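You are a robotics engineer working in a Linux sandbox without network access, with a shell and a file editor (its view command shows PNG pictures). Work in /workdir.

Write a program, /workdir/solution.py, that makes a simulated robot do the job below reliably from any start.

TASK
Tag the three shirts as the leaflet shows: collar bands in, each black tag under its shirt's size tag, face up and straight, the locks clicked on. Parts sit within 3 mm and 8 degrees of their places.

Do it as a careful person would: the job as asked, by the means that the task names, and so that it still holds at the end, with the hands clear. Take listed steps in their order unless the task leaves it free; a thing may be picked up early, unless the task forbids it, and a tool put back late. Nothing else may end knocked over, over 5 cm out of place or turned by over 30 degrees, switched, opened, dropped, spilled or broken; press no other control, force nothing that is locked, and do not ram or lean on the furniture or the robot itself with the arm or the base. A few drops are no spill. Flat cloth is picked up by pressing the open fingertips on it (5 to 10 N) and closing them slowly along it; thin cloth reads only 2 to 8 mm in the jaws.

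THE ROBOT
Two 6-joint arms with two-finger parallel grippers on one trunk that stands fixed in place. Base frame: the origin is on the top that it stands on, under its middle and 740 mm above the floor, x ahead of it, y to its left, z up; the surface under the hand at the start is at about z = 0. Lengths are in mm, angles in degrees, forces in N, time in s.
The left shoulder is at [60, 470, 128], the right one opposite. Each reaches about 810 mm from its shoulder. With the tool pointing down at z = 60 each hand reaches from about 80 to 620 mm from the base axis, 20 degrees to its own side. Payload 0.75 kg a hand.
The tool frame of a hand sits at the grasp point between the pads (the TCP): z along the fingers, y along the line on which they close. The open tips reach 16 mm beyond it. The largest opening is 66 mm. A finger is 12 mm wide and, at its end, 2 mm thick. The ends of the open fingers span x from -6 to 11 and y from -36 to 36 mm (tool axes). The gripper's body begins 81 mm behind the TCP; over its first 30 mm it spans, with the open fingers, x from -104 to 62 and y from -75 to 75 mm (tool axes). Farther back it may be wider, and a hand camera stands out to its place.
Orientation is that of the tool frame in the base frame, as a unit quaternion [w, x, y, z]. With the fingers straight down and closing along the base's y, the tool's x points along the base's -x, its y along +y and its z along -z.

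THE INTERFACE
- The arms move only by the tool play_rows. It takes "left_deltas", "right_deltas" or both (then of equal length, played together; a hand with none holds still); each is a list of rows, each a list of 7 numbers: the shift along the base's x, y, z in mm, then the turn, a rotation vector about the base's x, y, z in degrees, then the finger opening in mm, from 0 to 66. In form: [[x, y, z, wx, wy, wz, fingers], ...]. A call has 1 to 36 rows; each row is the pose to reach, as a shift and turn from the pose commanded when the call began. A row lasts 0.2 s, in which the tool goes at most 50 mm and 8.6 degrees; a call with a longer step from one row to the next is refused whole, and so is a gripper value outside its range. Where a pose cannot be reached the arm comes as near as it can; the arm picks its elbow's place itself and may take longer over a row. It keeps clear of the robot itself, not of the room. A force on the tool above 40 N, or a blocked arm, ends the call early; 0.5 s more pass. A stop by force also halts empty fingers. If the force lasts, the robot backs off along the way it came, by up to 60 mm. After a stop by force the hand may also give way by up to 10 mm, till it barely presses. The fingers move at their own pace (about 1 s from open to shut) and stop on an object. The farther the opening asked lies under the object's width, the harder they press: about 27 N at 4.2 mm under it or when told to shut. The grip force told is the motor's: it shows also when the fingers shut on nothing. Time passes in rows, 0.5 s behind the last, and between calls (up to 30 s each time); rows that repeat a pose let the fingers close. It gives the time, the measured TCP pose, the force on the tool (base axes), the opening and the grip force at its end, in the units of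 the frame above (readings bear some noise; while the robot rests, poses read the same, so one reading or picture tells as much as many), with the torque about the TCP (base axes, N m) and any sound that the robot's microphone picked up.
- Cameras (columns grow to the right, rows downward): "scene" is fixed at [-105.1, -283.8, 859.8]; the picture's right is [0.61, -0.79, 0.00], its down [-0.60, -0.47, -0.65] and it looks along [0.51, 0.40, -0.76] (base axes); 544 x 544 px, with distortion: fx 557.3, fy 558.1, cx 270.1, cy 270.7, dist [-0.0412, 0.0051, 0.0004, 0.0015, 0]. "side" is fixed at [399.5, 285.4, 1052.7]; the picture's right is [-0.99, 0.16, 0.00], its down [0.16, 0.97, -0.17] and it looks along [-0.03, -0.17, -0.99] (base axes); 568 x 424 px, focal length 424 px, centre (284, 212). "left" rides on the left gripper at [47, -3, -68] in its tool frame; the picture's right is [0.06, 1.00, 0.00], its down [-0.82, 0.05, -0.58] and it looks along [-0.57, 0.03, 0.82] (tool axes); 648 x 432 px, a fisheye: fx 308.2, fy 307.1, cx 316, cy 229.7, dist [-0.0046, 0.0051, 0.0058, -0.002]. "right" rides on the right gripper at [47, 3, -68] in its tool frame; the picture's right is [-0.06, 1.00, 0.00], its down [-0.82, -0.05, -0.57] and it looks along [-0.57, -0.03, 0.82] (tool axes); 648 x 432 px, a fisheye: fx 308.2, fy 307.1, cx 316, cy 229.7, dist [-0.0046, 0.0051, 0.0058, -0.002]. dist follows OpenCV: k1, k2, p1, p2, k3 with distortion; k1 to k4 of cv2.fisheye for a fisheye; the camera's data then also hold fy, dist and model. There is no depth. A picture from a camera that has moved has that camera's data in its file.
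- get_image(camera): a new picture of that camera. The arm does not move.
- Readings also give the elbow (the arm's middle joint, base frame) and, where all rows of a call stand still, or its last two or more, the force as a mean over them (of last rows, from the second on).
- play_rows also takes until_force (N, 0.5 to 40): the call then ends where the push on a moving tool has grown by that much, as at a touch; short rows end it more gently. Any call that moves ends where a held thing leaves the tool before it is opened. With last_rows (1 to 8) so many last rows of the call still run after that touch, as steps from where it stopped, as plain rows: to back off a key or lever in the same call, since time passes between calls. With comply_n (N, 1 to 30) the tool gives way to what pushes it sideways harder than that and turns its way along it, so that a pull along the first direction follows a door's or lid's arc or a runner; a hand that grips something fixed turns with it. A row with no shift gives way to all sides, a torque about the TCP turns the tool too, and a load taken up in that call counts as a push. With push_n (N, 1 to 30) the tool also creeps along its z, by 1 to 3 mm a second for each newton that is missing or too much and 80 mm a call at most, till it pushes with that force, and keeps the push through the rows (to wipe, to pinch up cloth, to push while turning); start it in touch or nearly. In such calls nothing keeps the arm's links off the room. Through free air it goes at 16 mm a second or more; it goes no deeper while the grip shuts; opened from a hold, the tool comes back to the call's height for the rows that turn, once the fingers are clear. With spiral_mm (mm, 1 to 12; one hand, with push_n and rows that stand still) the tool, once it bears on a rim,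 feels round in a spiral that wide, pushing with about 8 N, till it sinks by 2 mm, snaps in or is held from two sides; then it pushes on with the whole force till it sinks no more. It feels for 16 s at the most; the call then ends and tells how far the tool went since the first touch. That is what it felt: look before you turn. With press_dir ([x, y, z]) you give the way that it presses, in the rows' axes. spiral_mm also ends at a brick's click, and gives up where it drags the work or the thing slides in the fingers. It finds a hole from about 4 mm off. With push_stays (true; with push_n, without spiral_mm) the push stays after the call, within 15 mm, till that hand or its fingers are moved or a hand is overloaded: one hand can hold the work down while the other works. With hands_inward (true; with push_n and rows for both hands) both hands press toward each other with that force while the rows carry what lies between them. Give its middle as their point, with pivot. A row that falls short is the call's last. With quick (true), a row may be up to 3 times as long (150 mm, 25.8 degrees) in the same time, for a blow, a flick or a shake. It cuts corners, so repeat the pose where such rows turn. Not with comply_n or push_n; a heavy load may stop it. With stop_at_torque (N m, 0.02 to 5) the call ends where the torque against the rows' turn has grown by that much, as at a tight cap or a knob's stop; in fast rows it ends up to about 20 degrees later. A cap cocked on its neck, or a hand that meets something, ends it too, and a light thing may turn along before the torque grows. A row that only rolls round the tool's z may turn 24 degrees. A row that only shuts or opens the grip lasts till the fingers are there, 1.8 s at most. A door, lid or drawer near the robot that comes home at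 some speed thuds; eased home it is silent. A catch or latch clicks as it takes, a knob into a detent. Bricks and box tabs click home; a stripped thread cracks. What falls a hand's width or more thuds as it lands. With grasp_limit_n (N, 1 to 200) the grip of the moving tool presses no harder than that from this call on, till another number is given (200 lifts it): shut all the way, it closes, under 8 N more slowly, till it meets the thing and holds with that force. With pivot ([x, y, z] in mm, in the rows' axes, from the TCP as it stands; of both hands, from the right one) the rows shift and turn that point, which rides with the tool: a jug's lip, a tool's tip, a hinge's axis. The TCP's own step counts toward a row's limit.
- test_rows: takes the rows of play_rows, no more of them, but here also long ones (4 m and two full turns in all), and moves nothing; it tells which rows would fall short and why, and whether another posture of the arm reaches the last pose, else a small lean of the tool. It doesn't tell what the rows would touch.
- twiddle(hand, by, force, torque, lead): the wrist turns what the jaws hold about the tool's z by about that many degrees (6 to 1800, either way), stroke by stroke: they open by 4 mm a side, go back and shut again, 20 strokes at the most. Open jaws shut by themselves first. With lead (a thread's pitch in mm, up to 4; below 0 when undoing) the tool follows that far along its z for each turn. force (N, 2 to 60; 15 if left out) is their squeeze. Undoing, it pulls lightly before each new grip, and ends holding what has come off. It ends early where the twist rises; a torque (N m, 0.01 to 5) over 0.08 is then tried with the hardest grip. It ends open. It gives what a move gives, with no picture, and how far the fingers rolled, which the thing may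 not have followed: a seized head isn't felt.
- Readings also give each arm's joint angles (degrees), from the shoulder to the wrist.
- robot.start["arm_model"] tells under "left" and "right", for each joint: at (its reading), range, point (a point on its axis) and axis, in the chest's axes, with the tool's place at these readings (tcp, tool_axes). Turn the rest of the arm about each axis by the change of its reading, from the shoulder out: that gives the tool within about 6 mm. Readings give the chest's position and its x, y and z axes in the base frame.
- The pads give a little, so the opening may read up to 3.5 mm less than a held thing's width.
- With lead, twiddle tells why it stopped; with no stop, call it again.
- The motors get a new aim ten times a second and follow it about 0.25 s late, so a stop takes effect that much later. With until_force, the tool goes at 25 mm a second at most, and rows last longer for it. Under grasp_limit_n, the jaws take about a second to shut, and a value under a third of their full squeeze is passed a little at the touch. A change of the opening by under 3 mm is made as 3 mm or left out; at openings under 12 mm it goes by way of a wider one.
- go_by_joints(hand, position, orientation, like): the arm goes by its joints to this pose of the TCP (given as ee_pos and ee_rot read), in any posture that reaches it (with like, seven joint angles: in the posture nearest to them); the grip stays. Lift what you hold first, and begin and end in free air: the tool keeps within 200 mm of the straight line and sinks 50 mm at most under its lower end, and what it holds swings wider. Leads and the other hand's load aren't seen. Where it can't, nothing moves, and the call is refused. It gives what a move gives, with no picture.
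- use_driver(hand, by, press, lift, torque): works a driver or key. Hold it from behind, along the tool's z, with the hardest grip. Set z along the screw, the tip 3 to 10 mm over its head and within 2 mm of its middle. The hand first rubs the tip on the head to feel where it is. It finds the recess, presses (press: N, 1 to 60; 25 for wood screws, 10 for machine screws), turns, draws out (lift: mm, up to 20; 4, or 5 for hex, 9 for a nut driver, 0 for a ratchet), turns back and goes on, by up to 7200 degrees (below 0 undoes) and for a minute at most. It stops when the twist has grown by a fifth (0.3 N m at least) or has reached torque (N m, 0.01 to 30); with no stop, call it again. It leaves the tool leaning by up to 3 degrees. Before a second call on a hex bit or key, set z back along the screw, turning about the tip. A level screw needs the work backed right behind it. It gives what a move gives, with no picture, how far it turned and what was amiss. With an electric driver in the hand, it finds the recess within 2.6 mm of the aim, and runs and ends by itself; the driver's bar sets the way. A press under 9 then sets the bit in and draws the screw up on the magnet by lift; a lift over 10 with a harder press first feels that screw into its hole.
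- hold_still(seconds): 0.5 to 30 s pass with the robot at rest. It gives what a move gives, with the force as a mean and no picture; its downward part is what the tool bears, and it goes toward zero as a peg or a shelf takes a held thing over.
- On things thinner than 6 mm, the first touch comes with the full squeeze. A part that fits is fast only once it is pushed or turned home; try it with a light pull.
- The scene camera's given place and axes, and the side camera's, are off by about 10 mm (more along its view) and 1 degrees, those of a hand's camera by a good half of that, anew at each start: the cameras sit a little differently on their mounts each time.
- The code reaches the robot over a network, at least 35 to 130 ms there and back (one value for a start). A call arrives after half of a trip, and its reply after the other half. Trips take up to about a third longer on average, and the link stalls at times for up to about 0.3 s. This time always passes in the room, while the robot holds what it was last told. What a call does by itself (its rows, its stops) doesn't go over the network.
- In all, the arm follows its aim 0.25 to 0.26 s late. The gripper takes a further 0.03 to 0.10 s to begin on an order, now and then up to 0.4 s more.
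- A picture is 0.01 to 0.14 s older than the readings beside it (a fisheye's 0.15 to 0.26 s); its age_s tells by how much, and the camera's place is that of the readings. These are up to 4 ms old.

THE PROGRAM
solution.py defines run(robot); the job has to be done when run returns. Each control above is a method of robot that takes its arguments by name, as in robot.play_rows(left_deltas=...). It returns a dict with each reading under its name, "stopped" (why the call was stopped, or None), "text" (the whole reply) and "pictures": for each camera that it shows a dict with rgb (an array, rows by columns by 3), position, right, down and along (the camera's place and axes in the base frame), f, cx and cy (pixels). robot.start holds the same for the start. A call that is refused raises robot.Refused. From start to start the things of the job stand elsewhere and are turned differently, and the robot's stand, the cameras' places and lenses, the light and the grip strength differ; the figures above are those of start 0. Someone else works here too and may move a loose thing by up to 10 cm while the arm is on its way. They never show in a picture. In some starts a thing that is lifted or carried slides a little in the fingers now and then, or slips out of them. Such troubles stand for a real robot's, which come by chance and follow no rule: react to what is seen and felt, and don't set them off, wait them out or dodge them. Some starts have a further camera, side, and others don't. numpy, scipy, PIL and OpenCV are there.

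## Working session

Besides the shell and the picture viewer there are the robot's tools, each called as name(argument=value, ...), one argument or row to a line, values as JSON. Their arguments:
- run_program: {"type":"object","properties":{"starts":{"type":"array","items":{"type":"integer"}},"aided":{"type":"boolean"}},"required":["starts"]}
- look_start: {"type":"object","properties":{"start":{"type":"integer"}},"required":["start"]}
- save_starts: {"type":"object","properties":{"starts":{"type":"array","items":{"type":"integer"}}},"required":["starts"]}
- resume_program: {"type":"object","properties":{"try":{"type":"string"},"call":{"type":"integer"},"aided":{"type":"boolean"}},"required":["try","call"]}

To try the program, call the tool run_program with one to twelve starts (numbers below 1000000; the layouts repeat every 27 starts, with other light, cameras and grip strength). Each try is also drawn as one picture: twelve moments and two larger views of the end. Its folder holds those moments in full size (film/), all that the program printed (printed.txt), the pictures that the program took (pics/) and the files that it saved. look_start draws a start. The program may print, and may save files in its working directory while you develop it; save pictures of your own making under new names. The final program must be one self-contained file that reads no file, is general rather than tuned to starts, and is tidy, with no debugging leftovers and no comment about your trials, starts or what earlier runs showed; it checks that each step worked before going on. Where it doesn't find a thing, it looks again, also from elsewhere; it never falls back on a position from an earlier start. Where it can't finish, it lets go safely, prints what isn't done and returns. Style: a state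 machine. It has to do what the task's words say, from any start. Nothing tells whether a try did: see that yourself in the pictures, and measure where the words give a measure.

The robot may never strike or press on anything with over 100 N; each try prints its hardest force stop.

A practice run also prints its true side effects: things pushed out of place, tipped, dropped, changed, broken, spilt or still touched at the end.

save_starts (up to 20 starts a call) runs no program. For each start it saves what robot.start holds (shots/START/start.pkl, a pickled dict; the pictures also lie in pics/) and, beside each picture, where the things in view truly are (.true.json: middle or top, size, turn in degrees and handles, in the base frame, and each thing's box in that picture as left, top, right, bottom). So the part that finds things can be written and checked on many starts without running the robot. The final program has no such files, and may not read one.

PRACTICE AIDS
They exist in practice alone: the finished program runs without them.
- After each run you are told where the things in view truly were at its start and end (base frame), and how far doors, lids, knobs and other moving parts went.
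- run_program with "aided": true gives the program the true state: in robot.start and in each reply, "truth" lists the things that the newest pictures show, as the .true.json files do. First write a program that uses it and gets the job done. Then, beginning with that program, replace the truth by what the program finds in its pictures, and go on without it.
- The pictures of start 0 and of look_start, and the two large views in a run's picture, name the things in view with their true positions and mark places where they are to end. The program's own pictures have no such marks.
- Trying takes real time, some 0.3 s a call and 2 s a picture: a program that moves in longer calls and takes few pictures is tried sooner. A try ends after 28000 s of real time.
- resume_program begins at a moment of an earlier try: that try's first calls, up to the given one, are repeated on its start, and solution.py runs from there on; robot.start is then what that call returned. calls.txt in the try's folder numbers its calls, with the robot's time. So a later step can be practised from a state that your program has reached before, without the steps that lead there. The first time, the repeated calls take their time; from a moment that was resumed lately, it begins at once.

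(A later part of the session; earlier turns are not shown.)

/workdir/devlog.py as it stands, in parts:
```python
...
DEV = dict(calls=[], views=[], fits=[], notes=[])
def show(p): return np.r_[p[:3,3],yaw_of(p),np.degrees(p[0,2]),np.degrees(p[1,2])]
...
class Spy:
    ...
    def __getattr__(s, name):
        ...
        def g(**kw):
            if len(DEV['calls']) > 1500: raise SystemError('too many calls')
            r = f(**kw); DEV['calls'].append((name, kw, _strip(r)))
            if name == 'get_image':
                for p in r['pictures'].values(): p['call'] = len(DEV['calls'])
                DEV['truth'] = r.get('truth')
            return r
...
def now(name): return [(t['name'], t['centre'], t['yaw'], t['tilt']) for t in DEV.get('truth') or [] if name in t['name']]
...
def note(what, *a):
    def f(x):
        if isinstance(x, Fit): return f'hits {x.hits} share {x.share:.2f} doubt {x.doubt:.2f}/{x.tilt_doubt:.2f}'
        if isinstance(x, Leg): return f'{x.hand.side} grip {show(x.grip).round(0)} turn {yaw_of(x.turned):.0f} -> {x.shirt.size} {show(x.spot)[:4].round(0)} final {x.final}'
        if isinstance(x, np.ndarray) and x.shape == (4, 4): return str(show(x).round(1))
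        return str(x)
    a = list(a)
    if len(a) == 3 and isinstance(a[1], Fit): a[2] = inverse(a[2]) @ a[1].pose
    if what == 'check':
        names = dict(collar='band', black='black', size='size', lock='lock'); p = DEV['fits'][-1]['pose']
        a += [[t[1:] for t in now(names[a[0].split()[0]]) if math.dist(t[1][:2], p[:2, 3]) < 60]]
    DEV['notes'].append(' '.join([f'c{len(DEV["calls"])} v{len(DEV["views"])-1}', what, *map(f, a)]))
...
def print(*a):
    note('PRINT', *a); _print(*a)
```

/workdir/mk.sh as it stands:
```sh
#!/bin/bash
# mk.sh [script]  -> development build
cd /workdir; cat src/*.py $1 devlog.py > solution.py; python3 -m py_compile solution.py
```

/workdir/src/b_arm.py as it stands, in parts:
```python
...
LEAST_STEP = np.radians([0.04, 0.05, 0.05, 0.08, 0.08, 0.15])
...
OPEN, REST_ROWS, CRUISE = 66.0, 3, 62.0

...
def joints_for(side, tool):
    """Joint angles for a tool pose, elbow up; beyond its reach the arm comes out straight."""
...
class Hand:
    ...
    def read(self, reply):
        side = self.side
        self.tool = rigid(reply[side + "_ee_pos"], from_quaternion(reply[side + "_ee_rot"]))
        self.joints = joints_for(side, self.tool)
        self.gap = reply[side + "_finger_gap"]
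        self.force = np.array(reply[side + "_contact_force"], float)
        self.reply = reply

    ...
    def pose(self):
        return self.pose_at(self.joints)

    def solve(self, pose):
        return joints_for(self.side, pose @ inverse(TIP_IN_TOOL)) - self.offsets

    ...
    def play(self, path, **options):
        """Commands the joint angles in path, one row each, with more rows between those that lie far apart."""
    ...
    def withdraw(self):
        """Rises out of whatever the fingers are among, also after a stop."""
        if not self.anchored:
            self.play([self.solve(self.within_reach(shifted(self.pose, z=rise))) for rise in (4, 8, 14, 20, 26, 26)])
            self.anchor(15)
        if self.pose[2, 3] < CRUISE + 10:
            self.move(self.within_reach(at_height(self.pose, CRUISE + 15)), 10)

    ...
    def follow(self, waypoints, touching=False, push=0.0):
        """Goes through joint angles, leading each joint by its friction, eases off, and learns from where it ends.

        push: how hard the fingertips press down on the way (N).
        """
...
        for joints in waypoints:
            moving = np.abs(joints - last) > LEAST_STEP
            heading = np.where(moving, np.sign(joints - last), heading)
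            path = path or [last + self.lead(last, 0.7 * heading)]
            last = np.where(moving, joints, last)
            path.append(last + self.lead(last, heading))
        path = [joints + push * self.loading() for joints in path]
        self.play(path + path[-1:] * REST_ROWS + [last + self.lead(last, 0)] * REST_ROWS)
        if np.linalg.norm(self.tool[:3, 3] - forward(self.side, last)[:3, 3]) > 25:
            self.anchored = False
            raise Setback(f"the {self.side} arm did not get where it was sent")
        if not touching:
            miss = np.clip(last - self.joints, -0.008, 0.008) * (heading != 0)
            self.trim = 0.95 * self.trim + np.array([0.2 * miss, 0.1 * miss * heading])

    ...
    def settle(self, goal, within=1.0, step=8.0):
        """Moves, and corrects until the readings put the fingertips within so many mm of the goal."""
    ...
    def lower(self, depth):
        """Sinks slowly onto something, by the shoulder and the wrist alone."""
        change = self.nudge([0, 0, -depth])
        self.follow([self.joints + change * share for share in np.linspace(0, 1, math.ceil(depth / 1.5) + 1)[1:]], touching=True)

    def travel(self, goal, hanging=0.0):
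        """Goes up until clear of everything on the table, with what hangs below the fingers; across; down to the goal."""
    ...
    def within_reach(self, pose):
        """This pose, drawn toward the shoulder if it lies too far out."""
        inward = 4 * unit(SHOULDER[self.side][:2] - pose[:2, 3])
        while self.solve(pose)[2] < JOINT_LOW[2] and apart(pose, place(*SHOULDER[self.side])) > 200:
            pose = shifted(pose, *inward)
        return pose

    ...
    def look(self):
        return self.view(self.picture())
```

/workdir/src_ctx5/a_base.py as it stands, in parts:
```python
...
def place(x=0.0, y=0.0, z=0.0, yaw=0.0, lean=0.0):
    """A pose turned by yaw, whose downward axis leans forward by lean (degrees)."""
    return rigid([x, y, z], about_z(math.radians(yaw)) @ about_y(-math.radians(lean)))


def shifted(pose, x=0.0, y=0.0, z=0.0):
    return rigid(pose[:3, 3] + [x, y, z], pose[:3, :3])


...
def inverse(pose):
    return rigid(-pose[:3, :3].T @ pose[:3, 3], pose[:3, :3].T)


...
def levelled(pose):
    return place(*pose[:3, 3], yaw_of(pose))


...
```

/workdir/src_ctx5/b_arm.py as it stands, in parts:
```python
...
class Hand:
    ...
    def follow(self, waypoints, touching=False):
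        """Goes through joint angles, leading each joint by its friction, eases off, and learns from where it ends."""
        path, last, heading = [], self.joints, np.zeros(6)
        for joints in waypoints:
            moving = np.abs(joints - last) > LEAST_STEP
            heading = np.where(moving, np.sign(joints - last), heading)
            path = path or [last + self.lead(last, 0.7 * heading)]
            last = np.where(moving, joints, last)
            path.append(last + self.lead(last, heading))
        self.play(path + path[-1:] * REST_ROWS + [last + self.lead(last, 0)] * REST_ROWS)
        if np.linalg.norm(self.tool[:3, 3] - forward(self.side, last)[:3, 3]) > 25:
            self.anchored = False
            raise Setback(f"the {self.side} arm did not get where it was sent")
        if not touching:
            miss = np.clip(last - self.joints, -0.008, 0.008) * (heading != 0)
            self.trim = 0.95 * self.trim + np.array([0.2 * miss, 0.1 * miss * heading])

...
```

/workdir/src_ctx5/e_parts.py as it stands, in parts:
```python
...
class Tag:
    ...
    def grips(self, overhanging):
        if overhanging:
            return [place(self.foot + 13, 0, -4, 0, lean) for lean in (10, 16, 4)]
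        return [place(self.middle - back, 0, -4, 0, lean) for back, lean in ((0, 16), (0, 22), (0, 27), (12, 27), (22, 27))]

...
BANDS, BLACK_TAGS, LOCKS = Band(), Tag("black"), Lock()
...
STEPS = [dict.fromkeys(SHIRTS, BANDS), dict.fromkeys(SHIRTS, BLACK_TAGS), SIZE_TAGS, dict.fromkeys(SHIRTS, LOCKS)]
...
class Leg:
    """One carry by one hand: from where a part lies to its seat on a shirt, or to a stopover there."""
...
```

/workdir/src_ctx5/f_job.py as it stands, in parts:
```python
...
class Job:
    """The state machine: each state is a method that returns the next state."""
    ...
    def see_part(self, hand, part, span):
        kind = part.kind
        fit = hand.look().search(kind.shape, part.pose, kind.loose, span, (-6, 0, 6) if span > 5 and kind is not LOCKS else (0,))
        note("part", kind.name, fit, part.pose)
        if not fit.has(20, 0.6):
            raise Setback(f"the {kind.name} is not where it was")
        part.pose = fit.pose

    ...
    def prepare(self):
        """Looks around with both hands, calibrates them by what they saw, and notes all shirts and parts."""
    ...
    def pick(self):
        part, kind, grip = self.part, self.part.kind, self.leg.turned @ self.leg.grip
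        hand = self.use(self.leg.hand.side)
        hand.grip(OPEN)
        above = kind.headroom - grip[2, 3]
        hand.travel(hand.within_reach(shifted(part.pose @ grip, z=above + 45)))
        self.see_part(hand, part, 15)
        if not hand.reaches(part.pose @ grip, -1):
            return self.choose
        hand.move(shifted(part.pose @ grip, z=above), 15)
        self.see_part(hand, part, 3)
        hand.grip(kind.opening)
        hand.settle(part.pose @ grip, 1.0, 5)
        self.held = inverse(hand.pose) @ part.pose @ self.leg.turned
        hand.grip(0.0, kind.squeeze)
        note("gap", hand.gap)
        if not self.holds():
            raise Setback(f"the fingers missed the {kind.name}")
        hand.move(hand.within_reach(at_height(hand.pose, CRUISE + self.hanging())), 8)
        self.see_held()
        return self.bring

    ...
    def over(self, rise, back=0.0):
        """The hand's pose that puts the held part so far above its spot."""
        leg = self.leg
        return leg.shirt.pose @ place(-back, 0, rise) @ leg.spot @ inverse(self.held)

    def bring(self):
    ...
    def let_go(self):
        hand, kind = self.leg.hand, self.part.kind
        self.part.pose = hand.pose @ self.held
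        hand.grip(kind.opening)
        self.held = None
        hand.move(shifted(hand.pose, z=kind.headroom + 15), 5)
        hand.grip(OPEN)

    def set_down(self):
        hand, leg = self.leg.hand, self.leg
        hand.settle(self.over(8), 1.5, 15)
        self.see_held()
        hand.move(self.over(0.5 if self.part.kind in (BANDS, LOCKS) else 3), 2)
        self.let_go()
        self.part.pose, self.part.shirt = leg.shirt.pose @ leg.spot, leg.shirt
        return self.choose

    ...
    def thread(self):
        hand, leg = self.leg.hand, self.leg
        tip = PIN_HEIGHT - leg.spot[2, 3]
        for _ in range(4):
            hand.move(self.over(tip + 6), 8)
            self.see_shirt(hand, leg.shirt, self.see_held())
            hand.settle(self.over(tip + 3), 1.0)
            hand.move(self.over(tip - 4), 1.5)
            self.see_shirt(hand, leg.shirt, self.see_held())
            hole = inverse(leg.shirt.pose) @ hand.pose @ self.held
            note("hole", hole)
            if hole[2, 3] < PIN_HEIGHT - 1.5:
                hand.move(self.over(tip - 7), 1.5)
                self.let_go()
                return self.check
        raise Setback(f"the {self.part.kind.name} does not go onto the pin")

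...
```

```bash
cd /workdir && grep -n "push" src/b_arm.py | head && python3 - <<'E'
p='src/b_arm.py'; s=open(p).read()
s=s.replace("path, last, heading = [], self.joints, np.zeros(6)","path, last, heading = [], self.joints, DOWNWARD * (push > 0)")
s=s.replace("np.array([0, 1, 0.5, 0, 0, 0])","DOWNWARD")
s=s.replace("OPEN, REST_ROWS, CRUISE","DOWNWARD = np.array([0, 1, 0.5, 0, 0, 0])  # the way the joints turn as the hand sinks\nOPEN, REST_ROWS, CRUISE",1)
open(p,'w').write(s)
E
cat > e12.py <<'E'
def run(robot):
    job = Job(robot); job.prepare()
    tags = sorted([p for p in job.parts if isinstance(p.kind, Tag)], key=lambda p: -p.pose[1, 3])
    trials = [("own", 4, "left", place(-10, 50, -1), 8), ("built", 6, "left", place(-10, 50, -1), 3), ("own", 8, "left", place(-10, -70, -1), 12)]
    for (name, size, side, spot, force), part in zip(trials, tags):
        hand, shirt, kind = job.hands[side], job.shirts[size], part.kind
        if shirt.pose[1, 3] < -100: hand = job.hands["right"]; part = tags[-1]; kind = part.kind
        job.part, job.leg = part, Leg(hand, place(kind.middle, 0, -6.5, 0, 16), place(), shirt, spot, False)
        job.pick(); job.bring()
        hand.move(job.over(25)); hand.settle(job.over(9), 1.5); job.let_go(); part.pose = shirt.pose @ spot
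        for move in (place(-25, 0), place(25, 0), place(0, 20, 0, 10), place(0, -20, 0, -10), place(30, 20 * np.sign(spot[1, 3])), place(60, 0)):
            grip = place(kind.middle, 0, 0, 0, 10)
            try:
                hand.move(shifted(levelled(part.pose) @ grip, z=30))
                job.see_part(hand, part, 15)
                before = part.pose
                hand.grip(30.0)
                hand.settle(shifted(levelled(part.pose) @ grip, z=6), 1.0)
                hand.lower(7)
                a = show(inverse(part.pose) @ hand.pose).round(1); f = hand.force
                start = hand.pose; gap = hand.gap
                goal = levelled(start) @ move @ inverse(levelled(start)) @ start
                if name == "own":
                    hand.follow([hand.joints] * 2, True, force)
                    hand.move(goal, 5, True, force)
                else:
                    n = math.ceil(np.linalg.norm(move[:3, 3]) / 4); j0 = hand.joints; j1 = hand.solve(goal); a0 = joints_for(hand.side, hand.aim)
                    hand.play([a0] * 5 + [a0 + (j1 - j0) * k / n for k in range(1, n + 1)] + [a0 + j1 - j0] * 2, push_n=force)
                    hand.aim, hand.anchored = hand.tool.copy(), False
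                end = hand.pose; f2 = hand.force
                if name == "own": hand.move(shifted(hand.pose, z=25), 5)
                else: hand.withdraw()
                hand.grip(OPEN)
                part.pose = end @ inverse(start) @ before; want = part.pose
                hand.move(shifted(levelled(part.pose) @ grip, z=40))
                job.see_part(hand, part, 25)
                print(name, force, show(move)[:4], 'z', a[2], f2, 'miss', show(inverse(goal) @ end).round(1)[:4], 'slip', show(inverse(want) @ part.pose).round(1)[:4], now('board')[0][1][:2])
            except Setback as e:
                print(name, force, str(e)[:80]); hand.grip(OPEN); hand.withdraw()
E
./mk.sh e12.py
```

```text
135:    def follow(self, waypoints, touching=False, push=0.0):
138:        push: how hard the fingertips press down on the way (N).
147:        path = [joints + push * self.loading() for joints in path]
156:    def move(self, goal, step=35.0, touching=False, push=0.0):
171:        self.follow([np.clip(self.solve(pose), JOINT_LOW - 0.07, JOINT_HIGH + 0.07) for pose in poses], touching, push)
```

run_program(
  starts=[15],
  aided=true,
)

```text
start 15: the program ran to its end; ended at 610 s after 298 calls; force stops 0; side effects: none; picture: runs/037_start15/film.png
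truly, at the start (base frame, mm): shirt board middle [272.0, 72.0, 20.0], turned -87.0 degrees; collar band middle [218.0, 500.0, 10.0], turned -73.0 degrees; black hang tag middle [491.0, 319.0, 14.0], turned -89.0 degrees; size six tag middle [498.0, 73.0, 14.0], turned -89.0 degrees; collar band middle [317.0, 497.0, 10.0], turned -100.0 degrees; black hang tag middle [495.0, 155.0, 14.0], turned -89.0 degrees; size four tag middle [504.0, -91.0, 14.0], turned -89.0 degrees; collar band middle [446.0, 481.0, 10.0], turned -70.0 degrees; black hang tag middle [498.0, -9.0, 14.0], turned -89.0 degrees; size eight tag middle [493.0, 237.0, 14.0], turned -89.0 degrees; tag lock middle [523.0, -171.0, 12.0], turned 91.0 degrees; tag lock middle [487.0, -213.0, 12.0], turned 91.0 degrees; tag lock middle [524.0, -255.0, 12.0], turned 91.0 degrees; thumb nut middle [310.0, -425.0, 7.0], turned 90.0 degrees; tag rack middle [500.0, 39.0, 7.0], turned -89.0 degrees; eyelet middle [370.0, -425.0, 8.0], turned 90.0 degrees
truly, at the end (base frame, mm): shirt board middle [278.0, 70.0, 20.0], turned -88.0 degrees; collar band middle [218.0, 500.0, 10.0], turned -73.0 degrees; black hang tag middle [292.0, 129.0, 22.0], turned -93.0 degrees; size six tag middle [498.0, 73.0, 14.0], turned -89.0 degrees; collar band middle [317.0, 497.0, 10.0], turned -100.0 degrees; black hang tag middle [495.0, 155.0, 14.0], turned -89.0 degrees; size four tag middle [379.0, -218.0, 22.0], turned -85.0 degrees; collar band middle [446.0, 481.0, 10.0], turned -70.0 degrees; black hang tag middle [498.0, -9.0, 14.0], turned -89.0 degrees; size eight tag middle [305.0, 353.0, 22.0], turned -89.0 degrees; tag lock middle [523.0, -171.0, 12.0], turned 91.0 degrees; tag lock middle [487.0, -213.0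, 12.0], turned 91.0 degrees; tag lock middle [524.0, -255.0, 12.0], turned 91.0 degrees; eyelet middle [370.0, -425.0, 8.0], turned 90.0 degrees; eyelet middle [415.0, -425.0, 8.0], turned 90.0 degrees; thumb nut middle [310.0, -425.0, 7.0], turned 90.0 degrees
own 8 [-25.   0.   0.  -0.] z 1.1 [ 3.5 -0.5  1.9] miss [ 3.2  0.7 -0.6  0.1] slip [ 0.5 -0.3 -0.3  0.2] [272.0, 72.0]
own 8 [25.  0.  0. -0.] z 0.9 [ 1.9 -6.3 -0.8] miss [-0.3 -1.4  0.3 -0.1] slip [-3.5 -2.9 -0.6 -0.5] [272.0, 72.0]
own 8 [ 0. 20.  0. 10.] z 1.3 [ 1.5 -0.8  0.8] miss [-1.1  0.2  0.1  0. ] slip [-1.3 -6.6  0.3 -5.6] [272.0, 72.0]
own 8 [  0. -20.   0. -10.] z 1.0 [-0.8  1.9  0.9] miss [ 1.   0.9 -0.2 -0.3] slip [-0.2  2.   0.1  1.7] [272.0, 72.0]
own 8 [30. 20.  0. -0.] z 1.1 [-2.1  4.5 -3.9] miss [-1.9 -0.2  0.5 -0.1] slip [-4.5 -4.6  0.  -0.3] [272.0, 72.0]
own 8 the black tag is not where it was
built 3 [-25.   0.   0.  -0.] z 0.8 [11.5 -3.7 11.3] miss [ 8.6 -3.4 -1.9  0.1] slip [-3.6  2.2 -0.6 -0.2] [278.0, 70.0]
built 3 [25.  0.  0. -0.] z 0.5 [-10.3   4.4   7.1] miss [-3.2  1.1  0.8 -0.1] slip [ 1.2 -0.9 -0.1 -0.3] [278.0, 70.0]
built 3 [ 0. 20.  0. 10.] z 0.5 [ 4.9 -8.9 11.6] miss [ 3.5 -7.8 -0.6 -0.4] slip [-1.4 -1.3 -0.5 -3.1] [278.0, 70.0]
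built 3 [  0. -20.   0. -10.] z 0.8 [-6.4  9.5  9.6] miss [ 1.   2.8 -0.6  0.2] slip [-2.1  3.2 -0.1  4.5] [278.0, 70.0]
built 3 [30. 20.  0. -0.] z 0.7 [-9.5  1.   6.2] miss [-2.3 -0.9  0.2 -0.1] slip [-4.8 -4.3  0.3  0.6] [278.0, 70.0]
built 3 the size 8 tag is not where it was
own 12 [-25.   0.   0.  -0.] z 0.5 [-0.1 -2.7 -3.3] miss [ 0.8 -2.  -0.1  0.1] slip [ 1.7  1.2  0.5 -0.2] [278.0, 70.0]
own 12 [25.  0.  0. -0.] z 0.5 [-1.9  1.6  0.8] miss [-3.5  0.8 -0.1  0.5] slip [ 0.2  0.4  0.5 -0.1] [278.0, 70.0]
own 12 [ 0. 20.  0. 10.] z 0.8 [ 1.7 -2.2  1.1] miss [ 1.7 -4.9 -0.4 -0. ] slip [-0.4 -1.5  0.2 -2. ] [278.0, 70.0]
own 12 [  0. -20.   0. -10.] z 0.9 [-0.8  0.5 -0.2] miss [-1.9  1.5 -0.3  0.3] slip [1.2 3.5 0.8 5.1] [278.0, 70.0]
own 12 [ 30. -20.   0.  -0.] z 0.5 [-3.9  3.   2.1] miss [-3.   4.  -0.2  0.3] slip [ 0.2 -0.3  0.4 -1. ] [278.0, 70.0]
own 12 [60.  0.  0. -0.] z 0.1 [-5.5 -4.  -2.5] miss [-2.   0.9  0.4  0.2] slip [-0.6  0.8 -0.4  0.1] [278.0, 70.0]
```

```bash
cd /workdir && python3 - <<'E'
p='devlog.py'; s=open(p).read()
s=s.replace('''            r = f(**kw); DEV['calls']''','''            cut = False
            if name == 'play_rows' and DEV.get('countdown') is not None:
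                key = next(k for k in kw if k.endswith('_deltas')); rows = kw[key]; n = DEV['countdown']
                if rows[-1][6] > 1: DEV['countdown'] = None
                elif n >= len(rows): DEV['countdown'] -= len(rows)
                else:
                    rows = (rows + rows[-1:] * 4)[:n + 4]
                    kw = dict(kw); kw[key] = [r if i < n else r[:6] + [66.0] for i, r in enumerate(rows)]; cut = True; DEV['countdown'] = None
            r = f(**kw)
            if cut: r = dict(r, stopped='HARNESS: the held thing left the tool'); r[key[:-7] + '_finger_gap'] = 0.0
            DEV['calls']''')
s=s.replace('''    a = list(a)
''','''    a = list(a)
    if what == 'gap' and 'TROUBLE' in globals(): DEV['countdown'] = TROUBLE(a[1])
''')
open(p,'w').write(s)
p='src/f_job.py'; s=open(p).read()
s=s.replace('note("gap", hand.gap)','note("gap", hand.gap, kind.name)')
s=s.replace("""hand.move(self.over(0.5 if self.part.kind in (BANDS, LOCKS) else 3), 2)""","""hand.move(self.over(0.5 if self.part.kind in (BANDS, LOCKS) else 3), 2)""")
s=s.replace("hand.move(self.over(tip - 7), 1.5)","hand.move(self.over(tip - 6), 1.5)")
open(p,'w').write(s)
p='src/e_parts.py'; s=open(p).read()
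s=s.replace("place(self.middle - back, 0, -4, 0, lean)","place(self.middle - back, 0, -6, 0, lean)").replace("place(self.foot + 13, 0, -4, 0, lean)","place(self.foot + 13, 0, -6, 0, lean)")
open(p,'w').write(s)
E
cat > e13.py <<'E'
import random
def TROUBLE(name):
    if 'tag' in name and random.random() < 0.8: return random.choice([random.randint(5, 36), random.randint(18, 36), random.randint(18, 36), random.randint(36, 85)])
def seek(self):
    hand, part, shirt = self.leg.hand, self.part, self.leg.shirt
    lost = part.pose @ place(part.kind.middle if isinstance(part.kind, Tag) else 0); views = []
    for back, aside, lean in ((25, 0, -5), (60, 50, 5), (0, -50, -10)):
        hand.travel(hand.within_reach(place(lost[0, 3] - back, lost[1, 3] + aside, 105, 0, lean))); views.append(hand.look().id)
        DEV.setdefault('falls', []).append(dict(view=views[-1], name=part.kind.name, lost=lost, truth=DEV['truth'],
            shirts={s.size: (s.pose, [k.name for k in s.wears]) for s in self.shirts.values()}, parts=[(p.kind.name, p.pose) for p in self.parts if p is not part]))
    self.parts.remove(part); self.setbacks = 0
    DEV.setdefault('gone', []).append((shirt.size, part.kind))
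    return self.choose
_choose = Job.choose
def choose(self):
    gone = [(self.shirts[size], kind) for size, kind in DEV.get('gone', [])]
    for shirt, kind in gone: shirt.wears.append(kind)
    try: state = _choose(self)
    finally:
        for shirt, kind in gone: shirt.wears.remove(kind)
    return state
Job.seek, Job.choose = seek, choose
del STEPS[3]
E
./mk.sh e13.py; grep -n "DEV\['calls'\]" devlog.py | head -3; python3 - <<'E'
import json
print(json.load(open('/workdir/shots/0/pics/000_side.true.json'))[1] if isinstance(json.load(open('/workdir/shots/0/pics/000_side.true.json')),list) else str(json.load(open('/workdir/shots/0/pics/000_side.true.json')))[:900])
E
```

```text
18:            if len(DEV['calls']) > 1500: raise SystemError('too many calls')
29:            DEV['calls'].append((name, kw, _strip(r)))
31:                for p in r['pictures'].values(): p['call'] = len(DEV['calls'])
{'time_s': 0.0, 'things': [{'name': 'shirt board', 'centre': [294.0, 43.0, 20.0], 'size': [650.0, 250.0, 39.0], 'yaw': -92.0, 'tilt': 0, 'foot_top_z': [0.0, 39.0], 'box': [246, 57, 374, 315]}, {'name': 'collar band', 'centre': [208.0, 466.0, 10.0], 'size': [67.0, 52.0, 20.0], 'yaw': -82.0, 'tilt': 0, 'foot_top_z': [0.0, 20.0], 'box': [360, 330, 384, 360]}, {'name': 'black hang tag', 'centre': [505.0, 344.0, 14.0], 'size': [55.0, 90.0, 1.0], 'yaw': -91.0, 'tilt': 0, 'foot_top_z': [14.0, 15.0], 'box': [222, 299, 261, 327]}, {'name': 'size six tag', 'centre': [502.0, 98.0, 14.0], 'size': [55.0, 78.0, 1.0], 'yaw': -91.0, 'tilt': 0, 'foot_top_z': [14.0, 15.0], 'box': [212, 201, 245, 226]}, {'name': 'collar band', 'centre': [288.0, 494.0, 10.0], 'size': [67.0, 52.0, 20.0], 'yaw': -81.0, 'tilt': 0, 'foot_top_z': [0.0, 20.0], 'box': [329, 347, 353, 378]}, {'name': 'black hang tag',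 'centre': [50
```

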